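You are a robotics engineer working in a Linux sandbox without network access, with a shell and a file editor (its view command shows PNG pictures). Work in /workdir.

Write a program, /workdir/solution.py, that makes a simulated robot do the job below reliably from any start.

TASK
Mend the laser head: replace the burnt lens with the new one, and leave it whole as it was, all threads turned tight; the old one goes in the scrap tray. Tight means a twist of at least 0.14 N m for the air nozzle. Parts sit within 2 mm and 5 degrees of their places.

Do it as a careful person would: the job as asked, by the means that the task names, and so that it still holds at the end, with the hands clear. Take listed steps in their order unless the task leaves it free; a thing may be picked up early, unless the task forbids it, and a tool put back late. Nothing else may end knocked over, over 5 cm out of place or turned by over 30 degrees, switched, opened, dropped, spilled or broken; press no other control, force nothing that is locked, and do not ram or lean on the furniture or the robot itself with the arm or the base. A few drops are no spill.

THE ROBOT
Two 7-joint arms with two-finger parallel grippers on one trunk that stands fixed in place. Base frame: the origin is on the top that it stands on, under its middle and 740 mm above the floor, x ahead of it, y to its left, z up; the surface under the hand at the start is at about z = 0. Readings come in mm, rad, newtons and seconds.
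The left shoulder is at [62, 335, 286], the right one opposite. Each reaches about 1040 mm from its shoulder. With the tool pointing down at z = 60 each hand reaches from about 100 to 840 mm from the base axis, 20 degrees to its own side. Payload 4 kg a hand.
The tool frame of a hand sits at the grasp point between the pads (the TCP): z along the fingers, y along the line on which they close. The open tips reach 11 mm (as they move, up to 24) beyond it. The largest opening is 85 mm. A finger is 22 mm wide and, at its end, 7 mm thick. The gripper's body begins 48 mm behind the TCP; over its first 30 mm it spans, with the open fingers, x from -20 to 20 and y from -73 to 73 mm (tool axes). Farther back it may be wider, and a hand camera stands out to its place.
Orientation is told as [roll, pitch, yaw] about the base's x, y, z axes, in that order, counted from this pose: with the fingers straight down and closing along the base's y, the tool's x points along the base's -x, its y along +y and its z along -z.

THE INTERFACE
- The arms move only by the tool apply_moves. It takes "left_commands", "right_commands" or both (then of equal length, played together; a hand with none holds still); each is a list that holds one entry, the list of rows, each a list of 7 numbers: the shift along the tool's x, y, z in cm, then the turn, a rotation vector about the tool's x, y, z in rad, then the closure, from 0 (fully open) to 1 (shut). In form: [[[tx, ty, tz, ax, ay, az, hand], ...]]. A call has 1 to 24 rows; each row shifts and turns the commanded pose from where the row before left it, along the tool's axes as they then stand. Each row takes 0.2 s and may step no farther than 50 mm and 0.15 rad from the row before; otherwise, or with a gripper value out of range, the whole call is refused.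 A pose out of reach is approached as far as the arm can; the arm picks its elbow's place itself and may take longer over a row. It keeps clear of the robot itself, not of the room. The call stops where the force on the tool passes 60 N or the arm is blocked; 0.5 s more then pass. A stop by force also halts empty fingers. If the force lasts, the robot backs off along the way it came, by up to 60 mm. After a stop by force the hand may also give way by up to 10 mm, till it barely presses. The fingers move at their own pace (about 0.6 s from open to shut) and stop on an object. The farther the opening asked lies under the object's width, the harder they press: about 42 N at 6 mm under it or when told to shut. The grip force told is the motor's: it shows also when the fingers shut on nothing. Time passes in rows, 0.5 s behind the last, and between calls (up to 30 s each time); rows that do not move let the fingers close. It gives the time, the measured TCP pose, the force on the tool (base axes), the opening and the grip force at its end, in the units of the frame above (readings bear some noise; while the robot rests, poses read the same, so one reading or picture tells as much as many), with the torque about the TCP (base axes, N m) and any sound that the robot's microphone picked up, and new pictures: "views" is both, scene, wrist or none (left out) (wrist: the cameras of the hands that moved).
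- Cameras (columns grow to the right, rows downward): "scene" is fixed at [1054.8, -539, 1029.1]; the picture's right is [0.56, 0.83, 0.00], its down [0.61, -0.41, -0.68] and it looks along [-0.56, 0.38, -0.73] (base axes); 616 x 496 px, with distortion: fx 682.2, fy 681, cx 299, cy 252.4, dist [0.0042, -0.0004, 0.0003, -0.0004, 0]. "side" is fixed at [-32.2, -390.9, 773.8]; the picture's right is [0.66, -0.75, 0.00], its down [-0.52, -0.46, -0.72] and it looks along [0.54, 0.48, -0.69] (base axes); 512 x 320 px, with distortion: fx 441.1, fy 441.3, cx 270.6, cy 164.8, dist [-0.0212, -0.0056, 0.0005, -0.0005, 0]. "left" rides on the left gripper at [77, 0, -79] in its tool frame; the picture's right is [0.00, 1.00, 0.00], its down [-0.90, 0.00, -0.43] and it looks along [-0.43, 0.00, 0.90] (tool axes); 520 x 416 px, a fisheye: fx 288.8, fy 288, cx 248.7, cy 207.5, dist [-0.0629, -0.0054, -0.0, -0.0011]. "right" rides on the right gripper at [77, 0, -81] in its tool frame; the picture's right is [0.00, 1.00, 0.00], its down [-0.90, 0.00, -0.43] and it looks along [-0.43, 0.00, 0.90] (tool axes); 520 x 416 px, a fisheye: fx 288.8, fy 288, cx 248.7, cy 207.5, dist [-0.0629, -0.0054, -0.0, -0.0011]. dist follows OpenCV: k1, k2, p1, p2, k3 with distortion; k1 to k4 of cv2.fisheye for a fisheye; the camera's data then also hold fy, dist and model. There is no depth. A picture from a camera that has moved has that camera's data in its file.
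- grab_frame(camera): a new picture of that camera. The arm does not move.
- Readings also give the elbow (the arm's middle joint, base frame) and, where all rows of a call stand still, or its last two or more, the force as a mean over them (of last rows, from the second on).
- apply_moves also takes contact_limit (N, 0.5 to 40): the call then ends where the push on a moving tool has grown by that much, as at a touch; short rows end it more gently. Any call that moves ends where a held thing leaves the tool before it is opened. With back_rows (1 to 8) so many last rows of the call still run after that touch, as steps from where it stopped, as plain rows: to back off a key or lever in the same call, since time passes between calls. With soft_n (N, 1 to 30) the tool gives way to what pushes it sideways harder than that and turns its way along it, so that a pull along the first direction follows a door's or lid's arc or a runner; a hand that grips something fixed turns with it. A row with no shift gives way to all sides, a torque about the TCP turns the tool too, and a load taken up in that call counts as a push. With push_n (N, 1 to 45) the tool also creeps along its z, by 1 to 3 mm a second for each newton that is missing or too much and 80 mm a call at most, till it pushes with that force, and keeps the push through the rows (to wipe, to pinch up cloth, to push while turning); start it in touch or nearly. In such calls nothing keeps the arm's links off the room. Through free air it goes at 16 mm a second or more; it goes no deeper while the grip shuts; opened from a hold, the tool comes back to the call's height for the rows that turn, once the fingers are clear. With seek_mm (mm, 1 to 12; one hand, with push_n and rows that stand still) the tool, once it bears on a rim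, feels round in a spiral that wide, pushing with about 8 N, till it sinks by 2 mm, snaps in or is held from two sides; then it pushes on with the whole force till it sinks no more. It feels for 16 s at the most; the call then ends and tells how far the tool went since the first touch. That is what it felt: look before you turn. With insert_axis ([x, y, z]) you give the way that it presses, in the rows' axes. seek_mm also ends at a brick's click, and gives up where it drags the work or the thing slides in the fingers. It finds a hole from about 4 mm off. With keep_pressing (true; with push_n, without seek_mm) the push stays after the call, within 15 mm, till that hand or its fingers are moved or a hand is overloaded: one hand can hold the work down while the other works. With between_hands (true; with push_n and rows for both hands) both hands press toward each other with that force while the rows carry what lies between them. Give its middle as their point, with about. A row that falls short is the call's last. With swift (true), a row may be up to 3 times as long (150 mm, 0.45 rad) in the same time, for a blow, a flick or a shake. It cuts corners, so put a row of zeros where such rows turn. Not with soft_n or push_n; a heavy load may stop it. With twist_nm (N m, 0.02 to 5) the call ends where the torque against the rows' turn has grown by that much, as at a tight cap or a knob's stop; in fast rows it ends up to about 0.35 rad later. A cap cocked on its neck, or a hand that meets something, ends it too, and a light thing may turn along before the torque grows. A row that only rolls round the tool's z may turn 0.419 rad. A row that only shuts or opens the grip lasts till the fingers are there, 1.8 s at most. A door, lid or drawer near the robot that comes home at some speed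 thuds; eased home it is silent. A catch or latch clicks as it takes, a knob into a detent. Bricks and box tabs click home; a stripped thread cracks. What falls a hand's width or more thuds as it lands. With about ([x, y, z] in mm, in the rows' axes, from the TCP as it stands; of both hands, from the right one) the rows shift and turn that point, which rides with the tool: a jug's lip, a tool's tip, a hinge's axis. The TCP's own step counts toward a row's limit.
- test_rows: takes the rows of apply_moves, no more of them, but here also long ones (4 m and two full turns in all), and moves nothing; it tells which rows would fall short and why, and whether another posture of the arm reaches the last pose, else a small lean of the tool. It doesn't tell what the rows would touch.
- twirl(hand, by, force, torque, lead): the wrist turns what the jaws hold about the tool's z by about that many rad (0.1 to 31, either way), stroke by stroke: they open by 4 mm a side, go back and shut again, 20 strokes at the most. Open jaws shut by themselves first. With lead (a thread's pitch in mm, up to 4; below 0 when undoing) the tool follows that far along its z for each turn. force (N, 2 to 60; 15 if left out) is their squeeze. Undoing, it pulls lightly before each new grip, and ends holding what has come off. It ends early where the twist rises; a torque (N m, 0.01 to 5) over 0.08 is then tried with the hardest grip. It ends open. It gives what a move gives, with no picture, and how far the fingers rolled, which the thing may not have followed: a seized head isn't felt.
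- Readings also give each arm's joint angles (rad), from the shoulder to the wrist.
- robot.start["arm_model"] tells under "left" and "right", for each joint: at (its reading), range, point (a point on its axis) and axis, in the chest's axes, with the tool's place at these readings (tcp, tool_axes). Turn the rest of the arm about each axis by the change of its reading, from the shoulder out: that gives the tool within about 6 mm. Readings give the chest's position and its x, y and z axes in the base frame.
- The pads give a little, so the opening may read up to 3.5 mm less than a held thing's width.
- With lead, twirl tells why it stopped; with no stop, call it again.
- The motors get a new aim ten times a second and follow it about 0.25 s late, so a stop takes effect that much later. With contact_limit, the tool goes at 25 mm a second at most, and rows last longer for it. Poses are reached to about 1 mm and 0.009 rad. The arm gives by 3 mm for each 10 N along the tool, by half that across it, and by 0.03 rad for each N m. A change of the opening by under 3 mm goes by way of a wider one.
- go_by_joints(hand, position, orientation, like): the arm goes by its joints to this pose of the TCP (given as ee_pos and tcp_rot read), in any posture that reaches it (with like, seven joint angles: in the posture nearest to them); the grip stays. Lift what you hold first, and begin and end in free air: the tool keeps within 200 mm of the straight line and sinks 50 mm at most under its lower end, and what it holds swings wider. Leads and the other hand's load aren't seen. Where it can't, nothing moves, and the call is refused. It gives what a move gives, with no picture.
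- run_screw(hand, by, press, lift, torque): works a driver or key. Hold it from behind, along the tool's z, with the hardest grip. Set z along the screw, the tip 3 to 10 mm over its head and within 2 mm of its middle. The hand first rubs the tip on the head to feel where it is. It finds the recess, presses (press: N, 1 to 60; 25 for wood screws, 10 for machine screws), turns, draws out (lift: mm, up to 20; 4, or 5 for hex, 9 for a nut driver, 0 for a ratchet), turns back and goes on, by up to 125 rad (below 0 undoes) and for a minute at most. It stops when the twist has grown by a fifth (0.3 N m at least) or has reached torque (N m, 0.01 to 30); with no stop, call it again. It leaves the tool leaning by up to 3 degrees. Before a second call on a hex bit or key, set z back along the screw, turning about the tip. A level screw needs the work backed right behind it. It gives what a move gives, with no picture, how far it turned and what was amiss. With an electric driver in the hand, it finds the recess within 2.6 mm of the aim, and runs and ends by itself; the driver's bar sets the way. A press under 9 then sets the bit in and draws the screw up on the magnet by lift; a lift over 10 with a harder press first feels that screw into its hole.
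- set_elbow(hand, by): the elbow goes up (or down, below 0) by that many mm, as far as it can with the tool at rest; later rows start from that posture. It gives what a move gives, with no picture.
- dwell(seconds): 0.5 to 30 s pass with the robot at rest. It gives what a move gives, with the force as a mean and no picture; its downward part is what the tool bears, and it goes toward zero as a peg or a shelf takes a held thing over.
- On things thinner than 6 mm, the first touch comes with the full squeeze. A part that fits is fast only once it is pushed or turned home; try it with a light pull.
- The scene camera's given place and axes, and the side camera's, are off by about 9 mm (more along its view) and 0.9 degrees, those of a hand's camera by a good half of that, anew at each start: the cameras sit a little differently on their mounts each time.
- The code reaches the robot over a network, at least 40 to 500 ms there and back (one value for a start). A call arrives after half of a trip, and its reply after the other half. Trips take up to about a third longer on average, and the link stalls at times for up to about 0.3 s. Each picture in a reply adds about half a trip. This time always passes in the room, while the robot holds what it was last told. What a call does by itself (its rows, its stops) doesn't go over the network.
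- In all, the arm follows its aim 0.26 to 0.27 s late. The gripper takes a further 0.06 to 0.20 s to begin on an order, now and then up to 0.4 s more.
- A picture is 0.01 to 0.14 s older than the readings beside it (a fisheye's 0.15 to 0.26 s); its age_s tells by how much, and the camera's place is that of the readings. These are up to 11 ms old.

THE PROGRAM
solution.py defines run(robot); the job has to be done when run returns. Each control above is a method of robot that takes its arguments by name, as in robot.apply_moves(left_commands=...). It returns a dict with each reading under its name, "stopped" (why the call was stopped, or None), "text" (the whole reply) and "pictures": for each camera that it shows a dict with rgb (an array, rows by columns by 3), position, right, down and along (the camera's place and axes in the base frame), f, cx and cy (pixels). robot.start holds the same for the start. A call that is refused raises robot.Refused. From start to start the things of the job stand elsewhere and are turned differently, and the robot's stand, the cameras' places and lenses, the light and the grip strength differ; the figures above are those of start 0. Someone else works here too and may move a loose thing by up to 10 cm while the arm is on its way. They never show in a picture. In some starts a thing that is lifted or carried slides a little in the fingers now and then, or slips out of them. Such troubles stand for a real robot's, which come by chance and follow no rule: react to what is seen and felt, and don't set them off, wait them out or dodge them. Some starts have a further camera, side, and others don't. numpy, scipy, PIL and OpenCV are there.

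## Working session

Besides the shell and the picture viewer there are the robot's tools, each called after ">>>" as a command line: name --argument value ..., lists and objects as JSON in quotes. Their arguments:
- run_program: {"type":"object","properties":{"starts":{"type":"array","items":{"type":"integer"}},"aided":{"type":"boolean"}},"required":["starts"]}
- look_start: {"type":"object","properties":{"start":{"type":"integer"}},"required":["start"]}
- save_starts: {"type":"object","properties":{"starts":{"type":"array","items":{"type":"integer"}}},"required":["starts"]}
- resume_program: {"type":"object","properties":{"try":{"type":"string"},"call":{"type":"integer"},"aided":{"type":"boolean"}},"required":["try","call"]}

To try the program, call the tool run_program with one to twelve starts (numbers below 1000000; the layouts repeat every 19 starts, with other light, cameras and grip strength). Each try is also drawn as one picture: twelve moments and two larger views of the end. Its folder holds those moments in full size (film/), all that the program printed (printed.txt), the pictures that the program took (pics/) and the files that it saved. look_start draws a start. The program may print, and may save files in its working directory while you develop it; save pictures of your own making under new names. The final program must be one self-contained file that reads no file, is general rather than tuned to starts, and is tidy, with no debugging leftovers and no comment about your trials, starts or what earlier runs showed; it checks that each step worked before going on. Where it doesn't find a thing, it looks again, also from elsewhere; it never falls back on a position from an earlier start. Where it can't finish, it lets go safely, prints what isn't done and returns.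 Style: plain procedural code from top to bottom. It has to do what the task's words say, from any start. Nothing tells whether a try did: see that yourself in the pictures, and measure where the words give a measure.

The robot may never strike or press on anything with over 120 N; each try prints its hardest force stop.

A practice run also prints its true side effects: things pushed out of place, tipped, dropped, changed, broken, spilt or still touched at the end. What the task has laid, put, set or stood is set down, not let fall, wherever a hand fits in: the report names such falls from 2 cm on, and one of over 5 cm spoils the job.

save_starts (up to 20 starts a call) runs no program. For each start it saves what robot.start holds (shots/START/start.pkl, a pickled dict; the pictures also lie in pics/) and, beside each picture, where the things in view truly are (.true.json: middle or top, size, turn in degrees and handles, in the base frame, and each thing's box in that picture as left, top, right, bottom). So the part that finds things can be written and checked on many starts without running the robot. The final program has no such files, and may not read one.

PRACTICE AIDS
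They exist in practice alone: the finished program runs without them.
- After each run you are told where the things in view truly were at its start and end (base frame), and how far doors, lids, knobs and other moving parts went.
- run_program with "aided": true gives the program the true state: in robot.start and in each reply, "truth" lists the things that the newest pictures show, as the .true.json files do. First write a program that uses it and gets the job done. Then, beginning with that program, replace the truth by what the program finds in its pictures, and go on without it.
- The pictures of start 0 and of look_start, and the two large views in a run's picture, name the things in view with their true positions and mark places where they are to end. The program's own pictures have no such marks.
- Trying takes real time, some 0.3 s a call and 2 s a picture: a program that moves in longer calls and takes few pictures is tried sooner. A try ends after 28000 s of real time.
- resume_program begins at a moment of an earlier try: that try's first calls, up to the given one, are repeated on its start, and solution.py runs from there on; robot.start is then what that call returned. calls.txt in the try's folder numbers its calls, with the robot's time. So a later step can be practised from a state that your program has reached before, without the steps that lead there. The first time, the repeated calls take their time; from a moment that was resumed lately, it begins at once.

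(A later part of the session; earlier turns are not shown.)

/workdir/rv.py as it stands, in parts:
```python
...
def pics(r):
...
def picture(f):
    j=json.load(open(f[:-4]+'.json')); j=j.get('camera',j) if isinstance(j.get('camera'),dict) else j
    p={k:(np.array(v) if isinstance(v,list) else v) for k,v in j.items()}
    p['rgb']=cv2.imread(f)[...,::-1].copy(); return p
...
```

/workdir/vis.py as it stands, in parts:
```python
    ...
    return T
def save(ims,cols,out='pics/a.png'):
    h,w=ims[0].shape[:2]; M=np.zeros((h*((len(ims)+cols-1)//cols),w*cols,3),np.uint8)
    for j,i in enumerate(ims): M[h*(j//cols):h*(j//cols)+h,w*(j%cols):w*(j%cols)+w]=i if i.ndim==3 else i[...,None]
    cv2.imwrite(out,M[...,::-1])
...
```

```bash
cd /workdir && sed -n 820,1100p main.py; cat dev.py; cat build.py; cat rv.py; cat ed.py
```

```text
        before, yaw = yaw, tilt_and_yaw(tool_pose()[1])[1]
        turned += wrap(before - yaw - np.sign(angle) * 2.5) + np.sign(angle) * 2.5
        if stopped:
            break
    dbg('  roll', angle, turned, stopped, job.now['right_torque'][2], tool_pose()[0], job.now['right_wrist_force'], 'j7', job.now['right_joint angles'][6], job.now['right_elbow'])  #D
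    return turned, bool(stopped)


def straddle_nozzle(top_height, wrist):
    """Set the open fingers around the nozzle on the head, with the last joint near `wrist`."""
    top = at_height(job.head, top_height)
    position = top - NOZZLE.pinch * UP
    job.held = None
    set_opening(NOZZLE.opening)
    if np.linalg.norm(tool_pose()[0] - position) > 12:
        axes = upright_axes(position, wrist)
        travel(top + 35 * UP, axes)
        settle(top + 25 * UP, axes, 1.0)
        if lower_to(position, 8.0, 8.0):
            raise Stuck('the fingers did not get around the air nozzle')
    else:
        roll(np.clip(job.now['right_joint angles'][6] - wrist, -STROKE, STROKE), 0.4)
    settle(position, tool_axes(tilt_and_yaw(tool_pose()[1])[1]), 0.7)


def grip_nozzle(top_height, wrist):
    straddle_nozzle(top_height, wrist)
    if not grip(NOZZLE, at_height(job.head, top_height)):
        raise Stuck('the air nozzle was not between the fingers')


def comes_off():
    """Pull lightly at the nozzle; tell whether it rose freely."""
    position, free = tool_pose()[0], upward_force()
    move(position + 8 * UP, step=1.0, contact_limit=6)
    dbg('  pull', tool_pose()[0] - position, job.now['right_wrist_force'], job.now['stopped'])  #D
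    if tool_pose()[0][2] > position[2] + 6 and upward_force() > free - 4:
        return True
    move(position)
    return False


# ---------------------------------------------------------------- the steps

def park_left_arm(head):
    """Swing the left arm outward, upper arm upright, until it leaves room over the head."""
    here = np.array(job.now['left_ee_pos']) - LEFT_SHOULDER
    needed = np.arcsin(np.clip((head[1] + 260 - LEFT_SHOULDER[1]) / 310, -0.3, 0.7))
    bearing = float(max(needed, np.arctan2(here[1], here[0])))
    position = at_height(LEFT_SHOULDER + 310 * np.array([np.cos(bearing), np.sin(bearing), 0]), 450)
    try:
        note(job.robot.go_by_joints(hand='left', position=position.tolist(), orientation=[0.0, 0.0, bearing + 0.7],
                                    like=[-bearing, 0.0, 0.0, 1.4, 0.0, 1.74, 2.45]))
    except job.robot.Refused as refusal:
        dbg('PARK REFUSED', refusal)  #D
        shift = DOWN.T @ (position - job.now['left_ee_pos']) / 10
        note(job.robot.apply_moves(left_commands=[[[*map(float, shift / 16), 0.0, 0.0, 0.0, 0.0]] * 16]))
    dbg('left', job.now['left_ee_pos'], job.now['left_elbow'], job.now['stopped'])  #D


def view_from(position, roll, shift=0.0):
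    """A view with the tool upright at a position, or shifted so that the camera comes nearer to being over it."""
    axes = upright_axes(position, roll)
    travel(position - shift * axes[:, 0], axes)
    return look()


def find_head():
    """Find the head, then use the nozzle's tip to learn how the hand camera sits on its mount."""
    views = [make_view(picture) for picture in job.robot.start['pictures'].values()]
    refuted = []
    for lookout in ([300, -50, 340], [480, -100, 340], [280, 120, 340], [400, -250, 340]):
        for view in views:
            add_to_map(view)
        points, score = head_likeness(views, MAP_MIDDLE, 420)
        for place in refuted:
            score[gap(points, place) < 60] *= 0.3
        place = best_cell(points, score)[0]
        park_left_arm(place)
        high = [view_from(place + 300 * UP, roll) for roll in (1.6, -1.6)]
        job.wood_tone = high[0]['wood tone']
        job.head = at_height(best_cell(*head_likeness(high, place, 44))[0], NOZZLE_TOP)
        dbg('head', place, job.head)  #D
        low = [view_from(at_height(job.head, z), roll, shift) for z, roll, shift in
               ((240, -1.6, 40), (178, -1.6, 0), (178, 0, 50), (178, 0, 0), (178, 1.6, 0), (178, 1.6, 60), (250, 1.6, 0))]
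        tip, mount, error = calibrate(low, job.head)
        dbg('calibrated', tip, mount[:3], mount[3:] * 1000, error)  #D
        if error < 0.7:
            job.head, job.mount = tip, mount
            for wrist in (1.6, -1.6):
                straddle_nozzle(NOZZLE_TOP + 5, wrist)
                low.append(look())
            tip, mount, error = calibrate(low, job.head, mount)
            dbg('calibrated', tip, mount[:3], mount[3:] * 1000, error)  #D
            job.head, job.mount = tip, mount
            survey([dict(view, pose=camera_pose(view, mount)) for view in high + low])
            return
        refuted.append(place)
        views += [high[0], view_from(np.array(lookout, float), 0.0)]
    raise Stuck('the laser head was not found')


def survey(views):
    """Map the table anew from calibrated views, and note where the tray and the new lens are."""
    job.bare[:] = False
    for view in views:
        add_to_map(view)
    for view in views:
        job.tray = see_tray(view) if job.tray is None else job.tray
        if NEW_LENS.name not in job.lying:
            top = see_part(view, NEW_LENS, job.head, 350.0)
            if top is not None:
                job.lying[NEW_LENS.name] = top
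    dbg_map()  #D


def remove_nozzle():
    """Unscrew the nozzle until a light pull lifts it, and stand it on the table."""
    undone = 0.0
    for _ in range(16):
        grip_nozzle(NOZZLE_TOP + THREAD_LENGTH * min(undone / THREAD_ANGLE, 1), -STROKE / 2)
        left = THREAD_ANGLE + 0.4 - undone
        if undone < 1:
            undone -= roll(-0.6, 0.1)[0]
            turned, stopped = roll(0.6 - STROKE, 0.4)
        elif left > STROKE + 0.5:
            turned, stopped = roll(-STROKE, 0.4, twist_nm=0.15)
        else:
            turned, stopped = roll(-np.clip(left, 1.5, STROKE), 0.15, twist_nm=0.12)
        undone -= turned
        if (stopped or undone > THREAD_ANGLE) and comes_off():
            job.hold_top = np.array([0.0, 0.0, -NOZZLE.pinch])
            job.head[2] = AIR_RING.seat
            try:
                rise(52.0, 5.0)
                put_on_table()
            except Slipped:
                pass
            return
    raise Stuck('the air nozzle did not come off')


def remove_ring(part):
    try:
        take_off_stack(part)
        put_on_table()
    except Slipped:
        pass


def scrap_burnt_lens():
    for attempt in range(4):
        try:
            (pick_from_table if attempt else take_off_stack)(BURNT_LENS)
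            put_in_tray()
            return
        except Slipped:
            continue
    raise Stuck('the burnt lens did not get into the tray')


def fit_ring(part):
    """Seat a ring on the stack and check it; one that sits badly is taken off again."""
    top = at_height(job.head, part.seat)
    for _ in range(3):
        fit_part_back(part)
        job.head[2] = part.seat
        rise(32.0)
        if is_at(look(), part, top, 2.5):
            return
        dbg('BADLY SEATED', part.name)  #D
        view = look_at(top, 90.0)
        if is_at(view, part, top, 2.0):
            return
        job.head[2] = part.seat - 12
        seen, match = best_cell(*colour_match(view, part, top, 15.0))
        if match > 0.15:
            pick_up(part, seen, view)
    raise Stuck(f'the {part.name} does not sit right')


def fit_nozzle():
    """Put the nozzle on, run it down its thread and turn it until the twist shows that it is tight."""
    fit_part_back(NOZZLE)
    job.head[2] = NOZZLE.seat
    done = 0.0
    for _ in range(12):
        grip_nozzle(NOZZLE.seat - THREAD_LENGTH * min(done / THREAD_ANGLE, 1), STROKE / 2)
        left = THREAD_ANGLE - 1.5 - done
        if left > 0.5:
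            turned, stopped = roll(min(left, STROKE), 0.4, twist_nm=0.1)
        else:
            turned, stopped = roll(STROKE - 1, 0.1, twist_nm=0.1)
        done += turned
        if stopped:
            break
    dbg('done', done)  #D
    job.head[2] = NOZZLE_TOP
    for _ in range(40):
        if job.now['right_torque'][2] > TIGHT_TWIST:
            break
        roll(0.04, 0.05)
    let_go()
    rise(75.0)
    is_at(look(), NOZZLE, job.head, 2.0)


def clear_hand():
    if job.held is not None:
        put_on_table()
    set_opening(85.0)
    rise(max(240 - tool_pose()[0][2], 0), 30.0)


def run(robot):
    vars(job).update(robot=robot, now=dict(robot.start), closure=0.0, mount=np.zeros(6), wood_tone=None,
                     bare=np.zeros(map_points().shape[:2], bool), head=None, tray=None, lying={}, held=None,
                     parts={part.name: part for part in (NOZZLE, AIR_RING, SPACER, BURNT_LENS, NEW_LENS)})
    steps = [('find the laser head', find_head),
             ('take the air nozzle off', remove_nozzle),
             ('take the air ring off', lambda: remove_ring(AIR_RING)),
             ('take the spacer off', lambda: remove_ring(SPACER)),
             ('put the burnt lens in the scrap tray', scrap_burnt_lens),
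             ('fit the new lens', lambda: fit_ring(NEW_LENS)),
             ('fit the spacer', lambda: fit_ring(SPACER)),
             ('fit the air ring', lambda: fit_ring(AIR_RING)),
             ('screw the air nozzle on tight', fit_nozzle)]
    steps = dbg_steps(steps)  #D
    for number, (_, step) in enumerate(steps):
        try:
            dbg_step(_)  #D
            step()
        except (Stuck, robot.Refused) as trouble:
            print(f'Stopped: {trouble}. Not done:', '; '.join(name for name, _ in steps[number:]))
            break
    else:
        print('The laser head is mended.')
    clear_hand()


# ======== development hooks
import pickle, time, traceback
np.set_printoptions(precision=2, suppress=True, linewidth=200)
RESUME = __RESUME__
_log = []
def dbg(*a):
    s = ' '.join(('%.3f' % x if isinstance(x, (float, np.floating)) else str(x)) for x in a)
    with open('log.txt', 'a') as f: f.write('%4d %s\n' % (job.robot.n, s))
    if s[:1].isupper() or s.startswith('end'): print('%4d %s' % (job.robot.n, s[:150]))
def dbg_map():
    im = np.stack([job.bare * 255, (job.to_tall > 0) * 255, job.bare * 255], -1).astype(np.uint8)
    cv2.imwrite('map.png', im[::-1, ::-1])
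def dbg_steps(steps):
    if RESUME:
        st = pickle.load(open(RESUME[0], 'rb'))
        job.robot.n = st.pop('n')
        vars(job).update(st)
        job.held = job.parts.get(job.held)
        return steps[RESUME[1]:]
    return steps
def dbg_step(name):
    st = {k: v for k, v in vars(job).items() if k not in ('robot', 'parts', 'now')}
    st['held'] = job.held.name if job.held else None
    st['n'] = job.robot.n
    pickle.dump(st, open('state_%03d.pkl' % job.robot.n, 'wb'))
    dbg('==', name, 't', job.now['t'], 'real', round(time.time() - job.robot.t0))
class Proxy:
    def __init__(self, robot):
        self.r = robot; self.n = 0; self.start = robot.start; self.Refused = robot.Refused; self.t0 = time.time()
        self.f = open('trace.txt', 'w'); self.last = {}
    def __getattr__(self, name):
        def call(**kw):
            r = getattr(self.r, name)(**kw); self.n += 1
            rows = kw.get('right_commands')
            o = {k: v for k, v in kw.items() if 'commands' not in k}
            if name == 'test_rows': self.f.write('%d test %s\n' % (self.n, r['text'][:150].replace('\n', ' ')))
            elif name == 'grab_frame':
                T = {t['name']: (t.get('centre'), t.get('tilt')) for t in r.get('truth', [])}
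                self.f.write('%d pic %s\n' % (self.n, {k: v for k, v in T.items() if self.last.get(k) != v})); self.last.update(T)
            else:
                self.f.write('%d %s %s %s t %s p %s r %s F %s Tz %s w %s j7 %s el %s %s\n' % (self.n, name[:5], len(rows[0]) if rows else '', o or '', r.get('t'), r.get('right_ee_pos'), r.get('right_tcp_rot'), r.get('right_wrist_force'), r.get('right_torque', [0] * 3)[2], r.get('right_grip_width'), r.get('right_joint angles', [0] * 7)[6], r.get('right_elbow', [0] * 3)[2], r.get('stopped') or ''))
                snd = [l for l in r['text'].split('\n') if 'sound' in l.lower() or 'heard' in l.lower()]
                if snd: dbg('SOUND', snd)
                if r.get('stopped') and name == 'apply_moves' and 'contact_limit' not in kw: dbg('STOP', r['stopped'])
            self.f.flush()
            return r
        return call
_run = run
def run(robot):
    p = Proxy(robot)
    try: _run(p)
    except Exception: print(traceback.format_exc())
    dbg('end t', job.now['t'], 'real', round(time.time() - p.t0))
import sys,re
src=open('/workdir/main.py').read()
if sys.argv[1]=='final':
    out=''.join(l for l in src.splitlines(True) if not l.rstrip().endswith('#D'))
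else:
    out=src+open('/workdir/dev.py').read().replace('__RESUME__',repr((sys.argv[2],int(sys.argv[3]))) if len(sys.argv)>3 else 'None')
    if sys.argv[1].endswith('.py'): out+=open(sys.argv[1]).read()
compile(out,'solution.py','exec')
open('/workdir/solution.py','w').write(out)
import main as m, numpy as np, glob, json, pickle, cv2, re, os
from vis import save
np.set_printoptions(precision=2,suppress=True,linewidth=200)
m.dbg=lambda *a:print('    ',*[round(float(x),3) if isinstance(x,(float,np.floating)) else x for x in a])
m.dbg_map=lambda:None
def rd(r): return r if '/' in str(r) else sorted(glob.glob(f'runs/{r}*'))[0]
def pics(r):
    r=rd(r); L=open(r+'/trace.txt').read().split('\n'); out={}
    fs=[f for f in sorted(glob.glob(r+'/pics/*_right.png'),key=lambda f:int(os.path.basename(f).split('_')[0])) if '/000_' not in f]
    ns=[]; last=None
    for l in L:
        if ' pic ' in l: ns.append((int(l.split()[0]),last))
        elif ' p [' in l: last=l
    fs=fs[len(fs)-len(ns):] if len(fs)>len(ns) else fs
    return {n:(f,l) for (n,l),f in zip(ns,fs)}
def picture(f):
    j=json.load(open(f[:-4]+'.json')); j=j.get('camera',j) if isinstance(j.get('camera'),dict) else j
    p={k:(np.array(v) if isinstance(v,list) else v) for k,v in j.items()}
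    p['rgb']=cv2.imread(f)[...,::-1].copy(); return p
def state(r,n=10**6):
    fs=[f for f in sorted(glob.glob(rd(r)+'/state_*.pkl')) if int(f[-7:-4])<=n]
    st=pickle.load(open(fs[-1],'rb')); vars(m.job).update(st); m.job.parts={p.name:p for p in (m.NOZZLE,m.AIR_RING,m.SPACER,m.BURNT_LENS,m.NEW_LENS)}; return st
def view(r,n,mount=None):
    st=state(r); f,l=pics(r)[n]
    v=m.make_view(picture(f),st['mount'] if mount is None else mount,st['wood_tone'])
    g=re.search(r' p (\[.*?\]) r (\[.*?\])',l); v['p']=np.array(eval(g[1])); v['R']=m.Rotation.from_euler('xyz',eval(g[2])).as_matrix()@m.DOWN
    return v
def overlay(v,part,pose,half=50,sc=4):
    c=m.project(v,pose[:3]-[0,0,5]); x0,y0=int(c[0])-half,int(c[1])-half
    A=np.array([[sc,0,-sc*x0],[0,sc,-sc*y0]],float); im=cv2.warpAffine(v['rgb'],A,(2*half*sc,2*half*sc),flags=cv2.INTER_CUBIC)
    ax=m.turn([*pose[3:],0])
    for r,d,s in part.edges:
        for q in m.project(v,pose[:3]-d*ax[:,2]+r*m.circle(24)@ax.T): cv2.circle(im,(int(round((q[0]-x0)*sc)),int(round((q[1]-y0)*sc))),1,(255,0,255),-1)
    return im
def sub(a,b,f='main.py'):
    s=open(f).read(); assert s.count(a)==1,(s.count(a),a[:70]); open(f,'w').write(s.replace(a,b))
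def fn(name,b,f='main.py'):
    s=open(f).read(); i=s.index('\ndef '+name+'(')+1
    j=s.find('\n\n\n',i); j=len(s) if j<0 else j
    open(f,'w').write(s[:i]+b.strip('\n')+s[j:] if b.strip() else s[:i]+s[j+3:])
```

```bash
cd /workdir && cut -c1-200 runs/021_start18/log.txt | tail -n 50; echo; tail -n 30 runs/021_start18/trace.txt | cut -c1-330
```

```text
   0 == find the laser head t 0.000 real 0
   1 left [368.3, 292.0, 449.6] [59.5, 334.9, 705.3] None
   8 head [240.  32.   0.] [240.  28. 139.]
  29   residuals [-0.06 -0.18  0.37 -0.29 -0.23  0.04 -0.19  0.04 -0.01  0.05  0.17  0.01  0.05  0.25]
  29 calibrated [237.36  28.17 139.  ] [-2.12 -3.13  7.26] [-1.41 -1.18 -3.52] 0.168
  40   roll 3.064 3.069 None -0.050 [236.8  28.3 110.1] [0.4, 0.5, -0.9] j7 -0.445 [-21.7, -47.7, 587.3]
  43   residuals [ 0.06 -0.2   0.22 -0.44 -0.24 -0.02 -0.04  0.06 -0.21  0.09  0.11  0.07  0.01  0.19  0.1  -0.14 -0.07  0.14]
  43 calibrated [237.41  28.11 139.  ] [-2.1  -2.75  7.33] [ 1.19 -1.14 -3.25] 0.161
  43   tray [ 128.25 -163.1 ] [ 84.39 115.84] 12.529 8712.000
  43   see new lens [  38.91 -110.39   17.  ] match 0.650 [  37.96 -114.12   17.  ] edge 9.988
  43 == take the air nozzle off t 65.300 real 56
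  45   roll 1.258 1.261 None -0.020 [237.4  27.8 109.5] [-0.6, -0.3, 0.2] j7 -1.646 [-33.3, -34.6, 568.7]
  47   grip air nozzle 40.700 22.300 hold [  0.21  -0.   -33.7 ] 0.002 [-0.7, 0.3, 0.2]
  48   roll -0.600 -0.596 None 0.000 [237.2  28.3 105.4] [-0.8, 0.1, 0.1] j7 -1.133 [-8.2, -50.2, 594.7]
  49   roll -2.800 -2.809 None -0.010 [236.6  28.9 106.1] [-4.0, 0.7, 0.8] j7 0.188 [293.5, -209.7, 616.4]
  51   roll 1.878 1.885 None 0.020 [237.9  28.1 105.6] [-0.7, -0.7, 0.6] j7 -0.637 [86.1, -119.3, 647.2]
  53   grip air nozzle 41.500 18.500 hold [ -0.13   0.   -34.14] 0.003 [0.3, 1.2, -0.1]
  54   roll -3.400 -3.405 None 0.050 [236.4  28.3 106.1] [-2.8, 1.1, 2.8] j7 1.398 [387.7, -225.6, 528.6]
  56   roll 3.101 3.112 None 0.010 [236.4  29.2 105.5] [-0.1, -0.4, -0.1] j7 -0.072 [22.1, -80.1, 621.4]
  59   grip air nozzle 41.500 18.400 hold [  0.25   0.   -33.98] 0.000 [-0.7, 2.2, 1.1]
  60   roll -3.400 -3.395 None -0.040 [236.8  28.1 106.6] [-2.6, 1.6, 3.5] j7 1.763 [363.2, -221.5, 554.9]
  62   roll 3.400 3.400 None 0.040 [237.1  27.9 105.6] [-0.3, -0.1, -0.2] j7 0.182 [-26.8, -32.2, 571.5]
  65   grip air nozzle 40.800 22.400 hold [  0.46   0.   -33.62] 0.005 [-1.5, 2.1, 0.2]
  66   roll -3.400 -3.407 None -0.020 [236.6  28.4 107.5] [-1.9, -0.4, 2.2] j7 1.751 [366.5, -224.7, 554.2]
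  68   roll 3.400 3.400 None -0.010 [236.7  28.5 106.5] [-0.4, -0.4, -0.5] j7 0.176 [-32.7, -34.3, 571.2]
  71   grip air nozzle 41.600 18.200 hold [ -0.3    0.   -33.87] 0.003 [-0.3, 1.4, 0.1]
  72   roll -3.400 -3.406 None 0.050 [236.7  28.2 107.5] [-4.2, -0.6, 2.7] j7 1.754 [368.2, -223.7, 552.8]
  74   roll 3.400 3.407 None 0.040 [237.2  28.7 107.3] [0.0, 0.0, -0.1] j7 0.180 [-30.6, -31.6, 566.8]
  77   grip air nozzle 40.800 22.800 hold [  0.13   0.   -33.81] 0.005 [-0.9, 0.7, 0.2]
  78   roll -2.231 -2.235 None -0.020 [237.3  28.6 108.2] [-0.3, -0.3, 2.9] j7 1.974 [64.2, -111.6, 642.9]
  79   pull [-0.4 -0.7  7.1] [0.2, -0.3, -0.7] None
  81   pose [263.89 140.13  40.  ] yaw -0.873 tilt [0. 0.] cost -19.831 rank 0
  82 TRAVEL SHORT [263.89 140.13  62.  ] [265.6 143.1  72.9] None
  85 TRAVEL SHORT [263.89 140.13  62.  ] [263.9 141.1  69.3] None
  88   pose [263.89 140.13  40.  ] yaw -0.873 tilt [0. 0.] cost -19.998 rank 0
  89 TRAVEL SHORT [263.89 140.13  62.  ] [265.  142.   68.7] None
  92 TRAVEL SHORT [263.89 140.13  62.  ] [264.  141.4  71.2] None
  94 end t 162.900 real 164

65 apply 1  t 108.7 p [236.9, 28.6, 107.0] r [0.0, 0.005, -2.756] F [-1.5, 2.1, 0.2] Tz -0.03 w 40.8 j7 0.175 el 569.3 
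66 apply 9 {'twist_nm': 0.15} t 111.8 p [236.6, 28.4, 107.5] r [0.002, -0.007, 0.651] F [-1.9, -0.4, 2.2] Tz -0.02 w 40.4 j7 1.751 el 554.2 
67 apply 1  t 113.3 p [237.7, 27.5, 106.3] r [0.002, -0.007, 0.642] F [-0.1, 0.4, 0.7] Tz 0.02 w 70.0 j7 1.745 el 553.4 
68 apply 9  t 116.5 p [236.7, 28.5, 106.5] r [-0.003, 0.009, -2.758] F [-0.4, -0.4, -0.5] Tz -0.01 w 70.0 j7 0.176 el 571.2 
69 apply 1  t 117.5 p [237.9, 27.0, 107.6] r [0.002, -0.005, -2.756] F [-0.2, -0.5, 0.6] Tz 0.0 w 70.0 j7 0.173 el 570.4 
70 apply 1  t 118.5 p [237.9, 28.6, 107.3] r [-0.002, 0.003, -2.758] F [0.1, -0.4, -0.2] Tz 0.01 w 70.0 j7 0.173 el 575.2 
71 apply 1  t 120.0 p [237.6, 28.7, 107.3] r [-0.004, 0.003, -2.758] F [-0.3, 1.4, 0.1] Tz 0.01 w 41.6 j7 0.175 el 571.8 
72 apply 9 {'twist_nm': 0.15} t 123.2 p [236.7, 28.2, 107.5] r [0.002, 0.002, 0.648] F [-4.2, -0.6, 2.7] Tz 0.05 w 41.6 j7 1.754 el 552.8 
73 apply 1  t 124.9 p [236.8, 28.2, 107.5] r [0.002, 0.002, 0.649] F [-0.4, -0.2, 0.3] Tz -0.02 w 70.0 j7 1.756 el 552.8 
74 apply 9  t 128.3 p [237.2, 28.7, 107.3] r [-0.004, 0.004, -2.758] F [0.0, 0.0, -0.1] Tz 0.04 w 70.0 j7 0.18 el 566.8 
75 apply 1  t 129.3 p [238.1, 27.7, 107.5] r [0.002, -0.007, -2.754] F [0.4, 0.5, 0.2] Tz 0.0 w 70.0 j7 0.178 el 569.1 
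76 apply 1  t 130.4 p [237.4, 28.5, 107.7] r [-0.004, 0.002, -2.763] F [0.4, -0.1, 0.1] Tz -0.04 w 70.0 j7 0.155 el 577.0 
77 apply 1  t 132.5 p [237.3, 28.5, 107.9] r [0.003, 0.005, -2.764] F [-0.9, 0.7, 0.2] Tz -0.02 w 40.8 j7 0.148 el 576.0 
78 apply 15 {'twist_nm': 0.12} t 136.4 p [237.3, 28.6, 108.2] r [0.003, 0.0, -0.529] F [-0.3, -0.3, 2.9] Tz -0.02 w 40.8 j7 1.974 el 642.9 
79 apply 9 {'contact_limit': 6} t 139.0 p [236.9, 27.9, 115.3] r [0.003, -0.002, -0.534] F [0.2, -0.3, -0.7] Tz 0.0 w 40.8 j7 1.955 el 645.2 
80 apply 11  t 142.1 p [236.6, 28.2, 167.1] r [0.003, -0.002, -0.534] F [-0.6, 0.0, -0.7] Tz -0.02 w 41.5 j7 1.876 el 663.9 
81 test every row is in reach
82 apply 9  t 145.3 p [265.6, 143.1, 72.9] r [0.01, 0.009, -0.867] F [-1.7, -2.0, 19.7] Tz -0.02 w 41.5 j7 1.623 el 570.8 
83 apply 3  t 146.7 p [261.8, 137.8, 150.3] r [0.001, 0.002, -0.866] F [-0.4, 0.5, -0.5] Tz 0.03 w 41.5 j7 1.55 el 605.2 
84 set_e  {'hand': 'right', 'by': 150} t 149.0 p [262.1, 138.0, 150.1] r [0.0, 0.007, -0.867] F [0.1, 0.7, -0.2] Tz 0.02 w 41.5 j7 1.213 el 626.9 
85 apply 5  t 150.8 p [263.9, 141.1, 69.3] r [0.004, 0.009, -0.876] F [-2.2, -4.8, 14.9] Tz 0.03 w 41.5 j7 1.215 el 593.9 
86 apply 3  t 152.3 p [263.6, 139.3, 161.9] r [-0.002, 0.005, -0.874] F [-0.4, 0.6, -0.9] Tz 0.02 w 41.5 j7 1.197 el 630.2 
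87 set_e  {'hand': 'right', 'by': 150} t 153.4 p [263.2, 139.3, 162.2] r [0.0, 0.007, -0.876] F [-0.5, 0.2, -1.1] Tz -0.01 w 41.5 j7 1.197 el 630.9 
88 test every row is in reach
89 apply 6  t 155.9 p [265.0, 142.0, 68.7] r [0.003, -0.002, -0.878] F [-0.9, -1.9, 9.4] Tz -0.02 w 41.5 j7 1.211 el 592.3 
90 apply 3  t 157.3 p [263.9, 139.6, 152.9] r [0.002, -0.002, -0.876] F [0.7, -0.3, -1.0] Tz 0.01 w 41.5 j7 1.183 el 628.2 
91 set_e  {'hand': 'right', 'by': 150} t 158.4 p [264.1, 139.5, 152.2] r [0.0, -0.002, -0.876] F [0.6, 0.4, -1.1] Tz -0.03 w 41.5 j7 1.183 el 624.2 
92 apply 6  t 160.5 p [264.0, 141.4, 71.2] r [0.005, 0.011, -0.868] F [-0.9, -2.5, 19.7] Tz -0.02 w 41.5 j7 1.22 el 597.5 
93 apply 2  t 161.8 p [263.1, 138.3, 138.7] r [-0.002, 0.005, -0.867] F [-0.5, 0.4, -1.7] Tz 0.0 w 41.5 j7 1.215 el 621.6 
94 set_e  {'hand': 'right', 'by': 150} t 162.9 p [263.8, 139.0, 139.3] r [0.0, 0.007, -0.867] F [0.0, 0.3, -1.5] Tz 0.0 w 41.5 j7 1.215 el 621.6 
```

View /workdir/runs/021_start18/film.png

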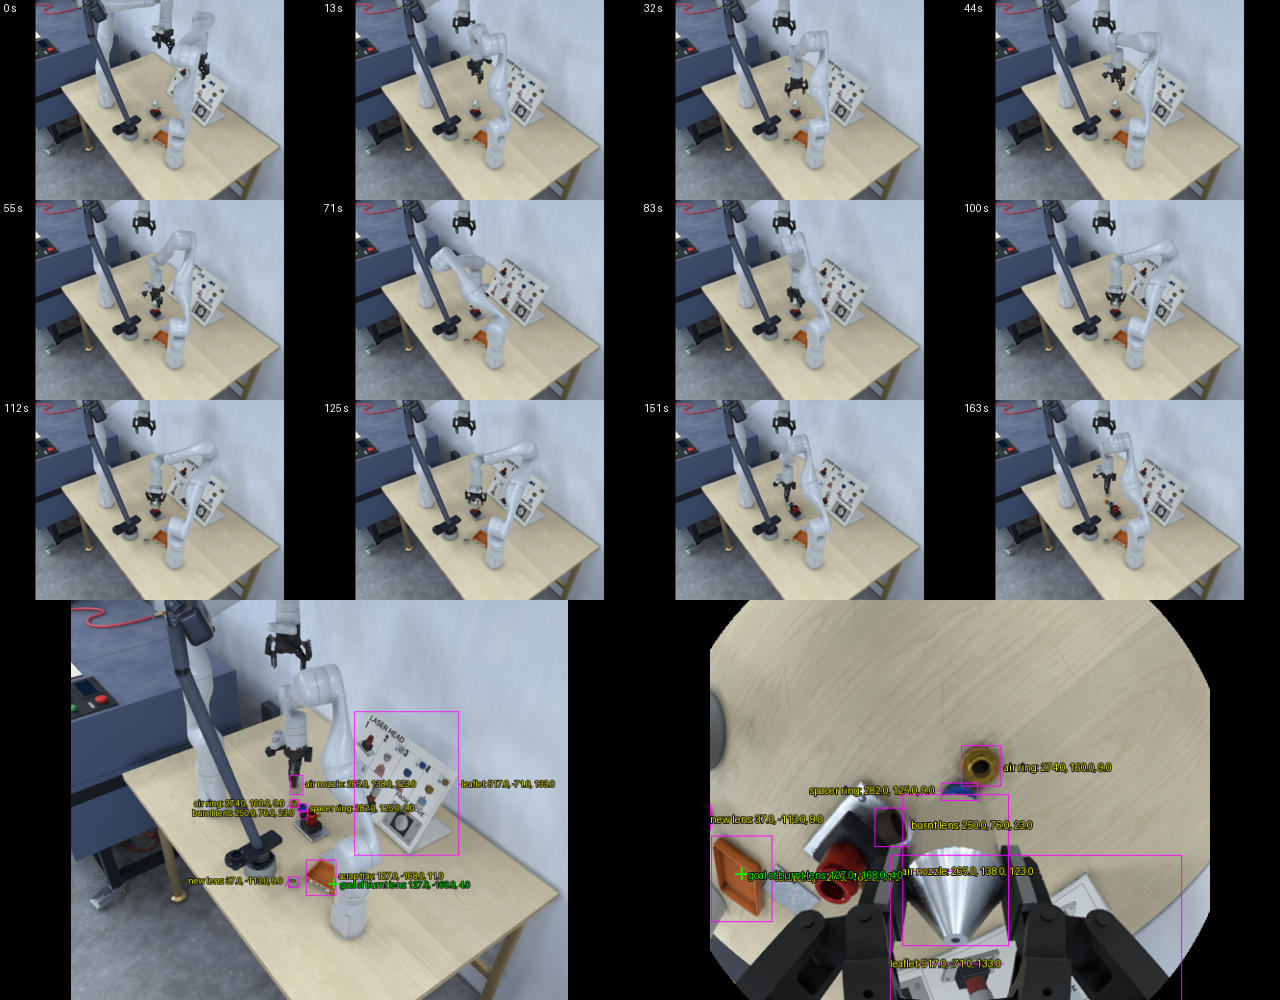

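```bash
cd /workdir && sed -n 74,84p runs/021_start18/calls.txt | cut -c1-260; ls runs/021_start18; cat runs/021_start18/printed.txt | tail; echo; sed -n 76,86p runs/021_start11/trace.txt | cut -c1-300
```

```text
74 128.3 s apply_moves
75 129.3 s apply_moves
76 130.4 s apply_moves
77 132.5 s apply_moves
78 136.4 s apply_moves
79 139.0 s apply_moves
80 142.1 s apply_moves
81 142.6 s test_rows
82 145.3 s apply_moves
83 146.7 s apply_moves
84 149.0 s set_elbow
calls.txt
film
film.png
log.txt
map.png
pics
printed.txt
solution.py
state_000.pkl
state_043.pkl
trace.txt
    position, axes = carry_to(top, 22.0)
                     ~~~~~~~~^^^^^^^^^^^
  File "solution.py", line 716, in carry_to
    travel(position + above * UP, axes)
    ~~~~~~^^^^^^^^^^^^^^^^^^^^^^^^^^^^^
  File "solution.py", line 447, in travel
    raise Stuck('the arm did not get where it should')
<run_path>.Stuck: the arm did not get where it should

  94 end t 162.900 real 164

76 apply 9 {'twist_nm': 0.15} t 137.2 p [471.2, -62.8, 108.0] r [0.0, -0.009, -0.005] F [-4.5, -2.3, 0.0] Tz 0.05 w 41.1 j7 1.799 el 526.7 
77 apply 1  t 139.6 p [471.3, -62.8, 108.0] r [0.0, -0.007, 0.0] F [-0.1, 0.1, 0.2] Tz 0.01 w 70.1 j7 1.805 el 526.7 
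78 apply 9  t 143.1 p [472.1, -63.0, 107.7] r [-0.002, -0.002, 2.869] F [0.5, 0.2, -0.2] Tz -0.01 w 70.1 j7 -0.225 el 571.8 
79 apply 1  t 144.2 p [471.8, -61.2, 107.4] r [0.005, 0.005, 2.874] F [0.2, 0.6, -0.4] Tz 0.03 w 70.1 j7 -0.234 el 572.4 
80 apply 1  t 145.3 p [472.0, -63.1, 107.6] r [0.0, -0.002, 2.864] F [-1.5, -0.4, -1.4] Tz -0.01 w 70.1 j7 -0.232 el 572.9 
81 apply 1  t 147.3 p [472.0, -63.0, 107.6] r [0.0, -0.002, 2.864] F [0.7, -0.1, 0.0] Tz -0.03 w 41.3 j7 -0.232 el 572.9 
82 apply 15 {'twist_nm': 0.12} t 151.3 p [471.5, -63.1, 107.9] r [0.0, 0.0, -1.178] F [-0.3, 1.1, 2.7] Tz -0.01 w 41.3 j7 1.634 el 616.6 
83 apply 9 {'contact_limit': 6} t 154.1 p [470.9, -62.8, 115.4] r [0.0, -0.001, -1.183] F [-0.2, 0.2, -0.4] Tz 0.01 w 41.3 j7 1.621 el 621.3 
84 apply 11  t 157.5 p [472.5, -63.8, 168.1] r [0.002, -0.001, -1.183] F [0.0, -0.4, 0.3] Tz 0.0 w 32.6 j7 1.587 el 640.2 stopped in row 11 (right hand): the held thing left the tool; the commanded pose is now the measured one
85 test every row is in reach
86 apply 1  t 159.2 p [472.5, -63.8, 167.9] r [0.002, -0.001, -1.183] F [0.0, 1.0, -0.3] Tz 0.02 w 47.6 j7 1.587 el 640.2 
```

```bash
cd /workdir && cat > solution.py <<'EOF'
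def run(robot):
    c = 1 - 33 / 85
    def show(tag):
        robot.dwell(seconds=0.5)
        r = robot.grab_frame(camera='right')
        print(tag, [(t['name'], t.get('centre'), t.get('tilt')) for t in r.get('truth', []) if t['name'] not in ('leaflet', 'scrap tray')])
        r = robot.grab_frame(camera='scene')
        print(tag, [(t['name'], t.get('centre'), t.get('tilt')) for t in r.get('truth', []) if t['name'] not in ('leaflet', 'scrap tray')])
    show('start')
    r = robot.dwell(seconds=2.0); print(r['text'][:600])
    r = robot.apply_moves(right_commands=[[[0, 0, 0, 0, 0, 0, c]]])
    for i in range(3):
        r = robot.apply_moves(right_commands=[[[1.0, 0, 0, 0, 0, 0, c]] * 1])
        print(r['right_ee_pos'], r['right_wrist_force'])
    show('end')
EOF
```

```text
(no output)
```

>>> resume_program --try "021_start18" --call 80 --aided true

```text
start 18: the program ran to its end; ended at 154 s after 11 calls; force stops 0; side effects: head nozzle is still touched; picture: runs/022_start18/film.png
truly, at the start (base frame, mm): new lens middle [37.0, -113.0, 9.0], turned 157.0 degrees; air nozzle middle [237.0, 28.0, 102.0], turned -96.0 degrees; head scrap top [127.0, -168.0, 4.0], turned -77.0 degrees; leaflet middle [517.0, -71.0, 133.0], turned -98.0 degrees
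truly, at the end (base frame, mm): new lens middle [37.0, -113.0, 9.0], turned 157.0 degrees; spacer ring middle [228.0, 34.0, 94.0], turned -98.0 degrees; air nozzle middle [213.0, 42.0, 139.0], turned -76.0 degrees; burnt lens middle [233.0, 31.0, 84.0], turned -98.0 degrees; head scrap top [127.0, -168.0, 4.0], turned -77.0 degrees; scrap tray middle [127.0, -168.0, 11.0], turned -77.0 degrees; leaflet middle [517.0, -71.0, 133.0], turned -98.0 degrees
start [('new lens', [37.0, -113.0, 9.0], 0), ('air nozzle', [237.0, 28.0, 138.0], 1), ('burnt lens', [237.0, 28.0, 79.0], 0), ('head scrap', None, None)]
start [('new lens', [37.0, -113.0, 9.0], 0), ('spacer ring', [237.0, 28.0, 91.0], 0), ('air nozzle', [237.0, 28.0, 138.0], 1), ('burnt lens', [237.0, 28.0, 79.0], 0), ('head scrap', None, None)]
t: 147.3
left_ee_pos: [368.7, 291.5, 449.5]
left_tcp_rot: [0.002, 0.0, 0.562]
left_wrist_force: [0.7, -0.2, 0.9]
left_mean force: [0.16, 0.02, -0.11]
left_torque: [-0.01, -0.02, -0.02]
left_grip_width: 85.1
left_gripper_force: 0.1
left_joint angles: [0.169, 0.002, 0.049, 1.401, 0.002, 1.738, 2.459]
left_elbow: [60.5, 334.9, 705.3]
right_ee_pos: [236.6, 28.2, 166.7]
right_tcp_rot: [0.003, -0.002, -0.534]
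right_wrist_force: [0.1, -0.2, -0.8]
right_mean force: [0.01, 0.16, -0.74]
right_torque: [0.02, -0.01, 0.01]
right_grip_width: 41.2
right_gripper_force: 23.0
right_joint angles: [1.653, 0.443, 
[228.8, 33.9, 167.8] [1.2, -0.7, 1.2]
[218.9, 38.7, 167.4] [0.9, -0.7, 0.2]
[210.6, 43.5, 167.5] [-0.2, -0.6, 0.3]
end [('new lens', [37.0, -113.0, 9.0], 0), ('spacer ring', [228.0, 34.0, 94.0], 25), ('air nozzle', [213.0, 42.0, 139.0], 16), ('burnt lens', [233.0, 31.0, 84.0], 25), ('head scrap', None, None)]
end [('new lens', [37.0, -113.0, 9.0], 0), ('spacer ring', [228.0, 34.0, 94.0], 25), ('air nozzle', [213.0, 42.0, 139.0], 16), ('burnt lens', [233.0, 31.0, 84.0], 25), ('head scrap', None, None)]
```

```bash
cd /workdir && cat > solution.py <<'EOF'
def run(robot):
    c = 1 - 33 / 85
    def show(tag):
        r = robot.dwell(seconds=0.5)
        q = robot.grab_frame(camera='right')
        print(tag, r['right_ee_pos'], r['right_wrist_force'], r['right_grip_width'], r['right_gripper_force'], [(t['name'], t.get('centre'), t.get('tilt')) for t in q.get('truth', []) if t['name'] in ('air nozzle',)])
    show('start')
    for i in range(7):
        r = robot.apply_moves(right_commands=[[[0, 0, -0.5, 0, 0, 0, c]] * 2])
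        show(r['stopped'])
EOF
```

```text
(no output)
```

>>> resume_program --try "021_start18" --call 79 --aided true

```text
start 18: the program ran to its end; ended at 162 s after 23 calls; force stops 0; side effects: head nozzle is still touched; picture: runs/023_start18/film.png
truly, at the start (base frame, mm): new lens middle [37.0, -113.0, 9.0], turned 157.0 degrees; air nozzle middle [237.0, 28.0, 102.0], turned -96.0 degrees; head scrap top [127.0, -168.0, 4.0], turned -77.0 degrees; leaflet middle [517.0, -71.0, 133.0], turned -98.0 degrees
truly, at the end (base frame, mm): new lens middle [37.0, -113.0, 9.0], turned 157.0 degrees; spacer ring middle [237.0, 29.0, 91.0], turned -96.0 degrees; air ring middle [237.0, 28.0, 103.0], turned -96.0 degrees; air nozzle middle [237.0, 28.0, 159.0], turned -75.0 degrees; burnt lens middle [237.0, 29.0, 79.0], turned -96.0 degrees; head scrap top [127.0, -168.0, 4.0], turned -77.0 degrees; scrap tray middle [127.0, -168.0, 11.0], turned -77.0 degrees; leaflet middle [517.0, -71.0, 133.0], turned -98.0 degrees
start [236.7, 27.8, 114.8] [-1.0, 0.3, 0.1] 40.4 23.0 [('air nozzle', [237.0, 28.0, 112.0], 0)]
None [237.1, 28.4, 125.5] [0.0, 0.1, -0.5] 40.4 22.4 [('air nozzle', [237.0, 28.0, 123.0], 0)]
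None [236.8, 28.0, 135.2] [-0.3, -0.5, -1.4] 41.7 22.6 [('air nozzle', [237.0, 28.0, 109.0], 1)]
None [237.2, 28.5, 145.2] [-0.7, 0.0, -1.0] 41.7 22.9 [('air nozzle', [237.0, 28.0, 119.0], 1)]
None [237.3, 28.2, 155.2] [-0.4, 0.5, -0.4] 41.7 22.7 [('air nozzle', [237.0, 28.0, 129.0], 1)]
None [236.5, 27.8, 165.3] [-0.6, -0.1, -1.2] 41.7 23.0 [('air nozzle', [237.0, 28.0, 139.0], 1)]
None [237.2, 28.1, 175.3] [-0.5, 0.2, -1.1] 41.7 22.6 [('air nozzle', [237.0, 28.0, 149.0], 1)]
None [237.1, 28.0, 185.8] [0.5, -0.1, -1.7] 41.7 22.3 [('air nozzle', [237.0, 28.0, 159.0], 1)]
```

```bash
cd /workdir && awk '$1>=236' runs/021_start12/log.txt | cut -c1-190 | head -n 70; grep -n " pic " runs/021_start12/trace.txt | awk -F: '$1>=236' | cut -c1-260 | head -n 12
```

```text
 236   pose [ 511.83 -131.62   40.  ] yaw 1.396 tilt [ 0. -0.] cost -19.213 rank 0
 240   two views [ 511.74 -132.96   71.     -0.45    0.18] 4.703 match 0.585
 241   pose [ 505.91 -147.67   40.91] yaw 1.220 tilt [-0.26  0.11] cost -11.912 rank 0
 242   top [ 511.74 -132.96   71.  ] on table False
 247   grip air nozzle 41.100 20.500 hold [ -7.14  -0.   -32.68] -0.203 [0.8, 0.2, -0.1]
 249   pose [ 503.86 -156.39   40.55] yaw 1.222 tilt [ 0.19 -0.07] cost -19.997 rank 0
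 252   hold air nozzle [ -7.14  -0.   -32.68] -0.203 shift [ 6.36  1.12 -1.27] lean -0.462 edge 5.730
 252 SLID air nozzle [ 6.36  1.12 -1.27] -0.462 5.730
 254   set down [-0.33  1.36  9.04] 0.800
 257   pose [527.61 -88.86 170.  ] yaw 1.222 tilt [ 0. -0.] cost -19.999 rank 0
 260   see air nozzle [524.24 -69.84  74.  ] match 0.878 [512.24 -75.49  74.  ] edge 5.611
 261   pose [536.18  -9.71 170.  ] yaw 1.222 tilt [ 0. -0.] cost -19.997 rank 0
 264   see air nozzle [ 509.74 -124.49   74.  ] match 0.888 [ 516.95 -112.5    74.  ] edge 4.796
 265   pose [ 516.95 -112.5    40.  ] yaw 1.047 tilt [ 0. -0.] cost -18.911 rank 0
 269   two views [ 516.67 -111.72   76.11    0.45   -0.38] 4.290 match 0.805
 270   pose [528.89 -97.29  47.86] yaw 0.698 tilt [ 0.45 -0.38] cost -8.325 rank 0
 271   top [ 516.67 -111.72   76.11] on table False
 275   grip air nozzle 32.400 0.000 hold [  0.44   0.   -34.16] -0.001 [-0.4, 0.2, -0.4]
 278   pose [570.57 -67.5  170.  ] yaw 0.698 tilt [ 0. -0.] cost -20.000 rank 0
 281   see air nozzle [ 451.9  -105.74   74.  ] match 1.000 [ 455.33 -102.63   74.  ] edge 4.011
 282   pose [490.33 -42.   170.  ] yaw 1.047 tilt [ 0. -0.] cost -19.826 rank 0
 285   see air nozzle [508.33 -55.63  74.  ] match 0.836 [507.77 -51.88  74.  ] edge 5.742
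 285   tray [ 830.89 -114.48] [ 82.19 121.39] 84.289 7128.000
 286   pose [507.77 -51.88  40.  ] yaw 2.967 tilt [-0.06 -0.34] cost -2.833 rank 0
 290   two views [507.66 -52.08  74.82  -0.23  -0.43] 4.267 match 0.000
 291   pose [438.83 -39.73 170.  ] yaw 2.967 tilt [ 0. -0.] cost -19.999 rank 0
 294   see air nozzle [450.02 -94.51  74.  ] match 1.000 [ 438.02 -105.78   74.  ] edge 9.428
 295   pose [369.08 -93.62 170.  ] yaw 2.967 tilt [ 0. -0.] cost -19.999 rank 0
 298   see air nozzle [506.02 -57.28  74.  ] match 0.850 [496.88 -51.28  74.  ] edge 5.583
 299   pose [496.88 -51.28  40.  ] yaw 2.967 tilt [-0.06 -0.34] cost -6.000 rank 0
 303   two views [497.08 -51.24  73.56   0.44   0.4 ] 4.082 match 0.000
 304   pose [427.94 -39.13 170.  ] yaw 2.967 tilt [ 0. -0.] cost -19.998 rank 0
 307   see air nozzle [448.92 -93.54  74.  ] match 0.998 [ 436.92 -105.54   74.  ] edge 11.147
 308   pose [367.98 -93.38 170.  ] yaw 2.967 tilt [ 0. -0.] cost -19.999 rank 0
 311   see air nozzle [506.42 -57.04  74.  ] match 0.849 [496.72 -51.14  74.  ] edge 5.936
 312   pose [496.72 -51.14  40.  ] yaw 2.967 tilt [-0.06 -0.34] cost -5.999 rank 0
 316   two views [496.65 -50.65  74.59   0.34   0.3 ] 4.206 match 0.000
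 317   pose [427.78 -38.99 170.  ] yaw 2.967 tilt [ 0. -0.] cost -20.000 rank 0
 320   see air nozzle [448.59 -94.94  74.  ] match 0.997 [ 436.64 -105.9    74.  ] edge 11.183
 321   pose [367.71 -93.74 170.  ] yaw 2.967 tilt [ 0. -0.] cost -19.998 rank 0
 324   see air nozzle [506.14 -57.4   74.  ] match 0.879 [496.1  -54.42  74.  ] edge 6.009
 325   pose [496.1  -54.42  40.  ] yaw 2.967 tilt [-0.06 -0.34] cost -5.998 rank 0
 329   two views [495.63 -51.42  78.64   0.33  -0.32] 4.291 match 0.000
 330   pose [427.16 -42.27 170.  ] yaw 2.967 tilt [ 0. -0.] cost -20.000 rank 0
 333   see air nozzle [448.91 -94.77  74.  ] match 0.994 [ 436.91 -105.9    74.  ] edge 11.108
 334   pose [367.97 -93.74 170.  ] yaw 2.967 tilt [ 0. -0.] cost -19.999 rank 0
 337   see air nozzle [504.91 -57.4   74.  ] match 0.820 [496.32 -51.41  74.  ] edge 5.806
 338   pose [496.32 -51.41  40.  ] yaw 2.967 tilt [-0.06 -0.34] cost -5.999 rank 0
 342   two views [496.3  -51.21  74.47   0.45   0.36] 4.187 match 0.000
 344 end t 432.400 real 502
240:240 pic {}
252:252 pic {'air nozzle': ([502.0, -160.0, 55.0], 27)}
260:260 pic {'air nozzle': ([508.0, -141.0, 37.0], 0)}
264:264 pic {}
269:269 pic {'air nozzle': ([437.0, -106.0, 37.0], 0)}
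281:281 pic {}
285:285 pic {}
290:290 pic {}
294:294 pic {}
298:298 pic {}
303:303 pic {}
307:307 pic {}
```

```bash
cd /workdir && awk '$1>=228 && $1<=236' runs/021_start12/log.txt | cut -c1-190; grep -n "air nozzle" runs/021_start12/trace.txt | cut -c1-200 | head; grep "set down" runs/021_start12/log.txt | head -3; cat > t5.py <<'EOF'
from rv import *
r='runs/021_start12'
P=pics(r); print([n for n in P if 228<n<300])
ims=[]
for n in [n for n in P if 228<n<270][-6:]:
    im=picture(P[n][0])['rgb'].copy(); cv2.putText(im,str(n),(5,25),0,0.8,(255,255,0),2); ims.append(im)
cv2.imwrite('pics/a.png',np.vstack([np.hstack(ims[:3]),np.hstack(ims[3:6])])[...,::-1])
EOF
python t5.py
```

```text
 228   pose [ 436.07 -143.21  170.  ] yaw 2.967 tilt [ 0. -0.] cost -19.996 rank 0
 231   see air nozzle [524.55 -84.93  74.  ] match 0.891 [512.58 -86.6   74.  ] edge 5.324
 232   pose [443.64 -74.44 170.  ] yaw 2.967 tilt [ 0. -0.] cost -19.999 rank 0
 235   see air nozzle [ 508.58 -140.1    74.  ] match 0.941 [ 511.83 -131.62   74.  ] edge 4.190
 236   pose [ 511.83 -131.62   40.  ] yaw 1.396 tilt [ 0. -0.] cost -19.213 rank 0
4:4 pic {'new lens': ([497.0, -17.0, 9.0], 0), 'air nozzle': ([572.0, -63.0, 102.0], 0), 'head scrap': (None, None), 'leaflet': ([624.0, 182.0, 133.0], 0), 'scrap tray': ([842.0, -116.0, 11.0], 0)}
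80:80 pic {'spacer ring': ([571.0, -63.0, 91.0], 0), 'air ring': ([571.0, -63.0, 103.0], 0), 'air nozzle': ([503.0, -157.0, 59.0], 0), 'burnt lens': ([571.0, -62.0, 79.0], 0)}
89:89 pic {'air nozzle': ([506.0, -156.0, 37.0], 0)}
252:252 pic {'air nozzle': ([502.0, -160.0, 55.0], 27)}
260:260 pic {'air nozzle': ([508.0, -141.0, 37.0], 0)}
269:269 pic {'air nozzle': ([437.0, -106.0, 37.0], 0)}
  82   set down [ 1.    0.63 -0.1 ] 0.800
 102   set down [-0.13  0.28  0.1 ] 0.300
 121   set down [ 0.31 -0.04 -0.  ] 1.500
[231, 235, 240, 252, 260, 264, 269, 281, 285, 290, 294, 298]
```

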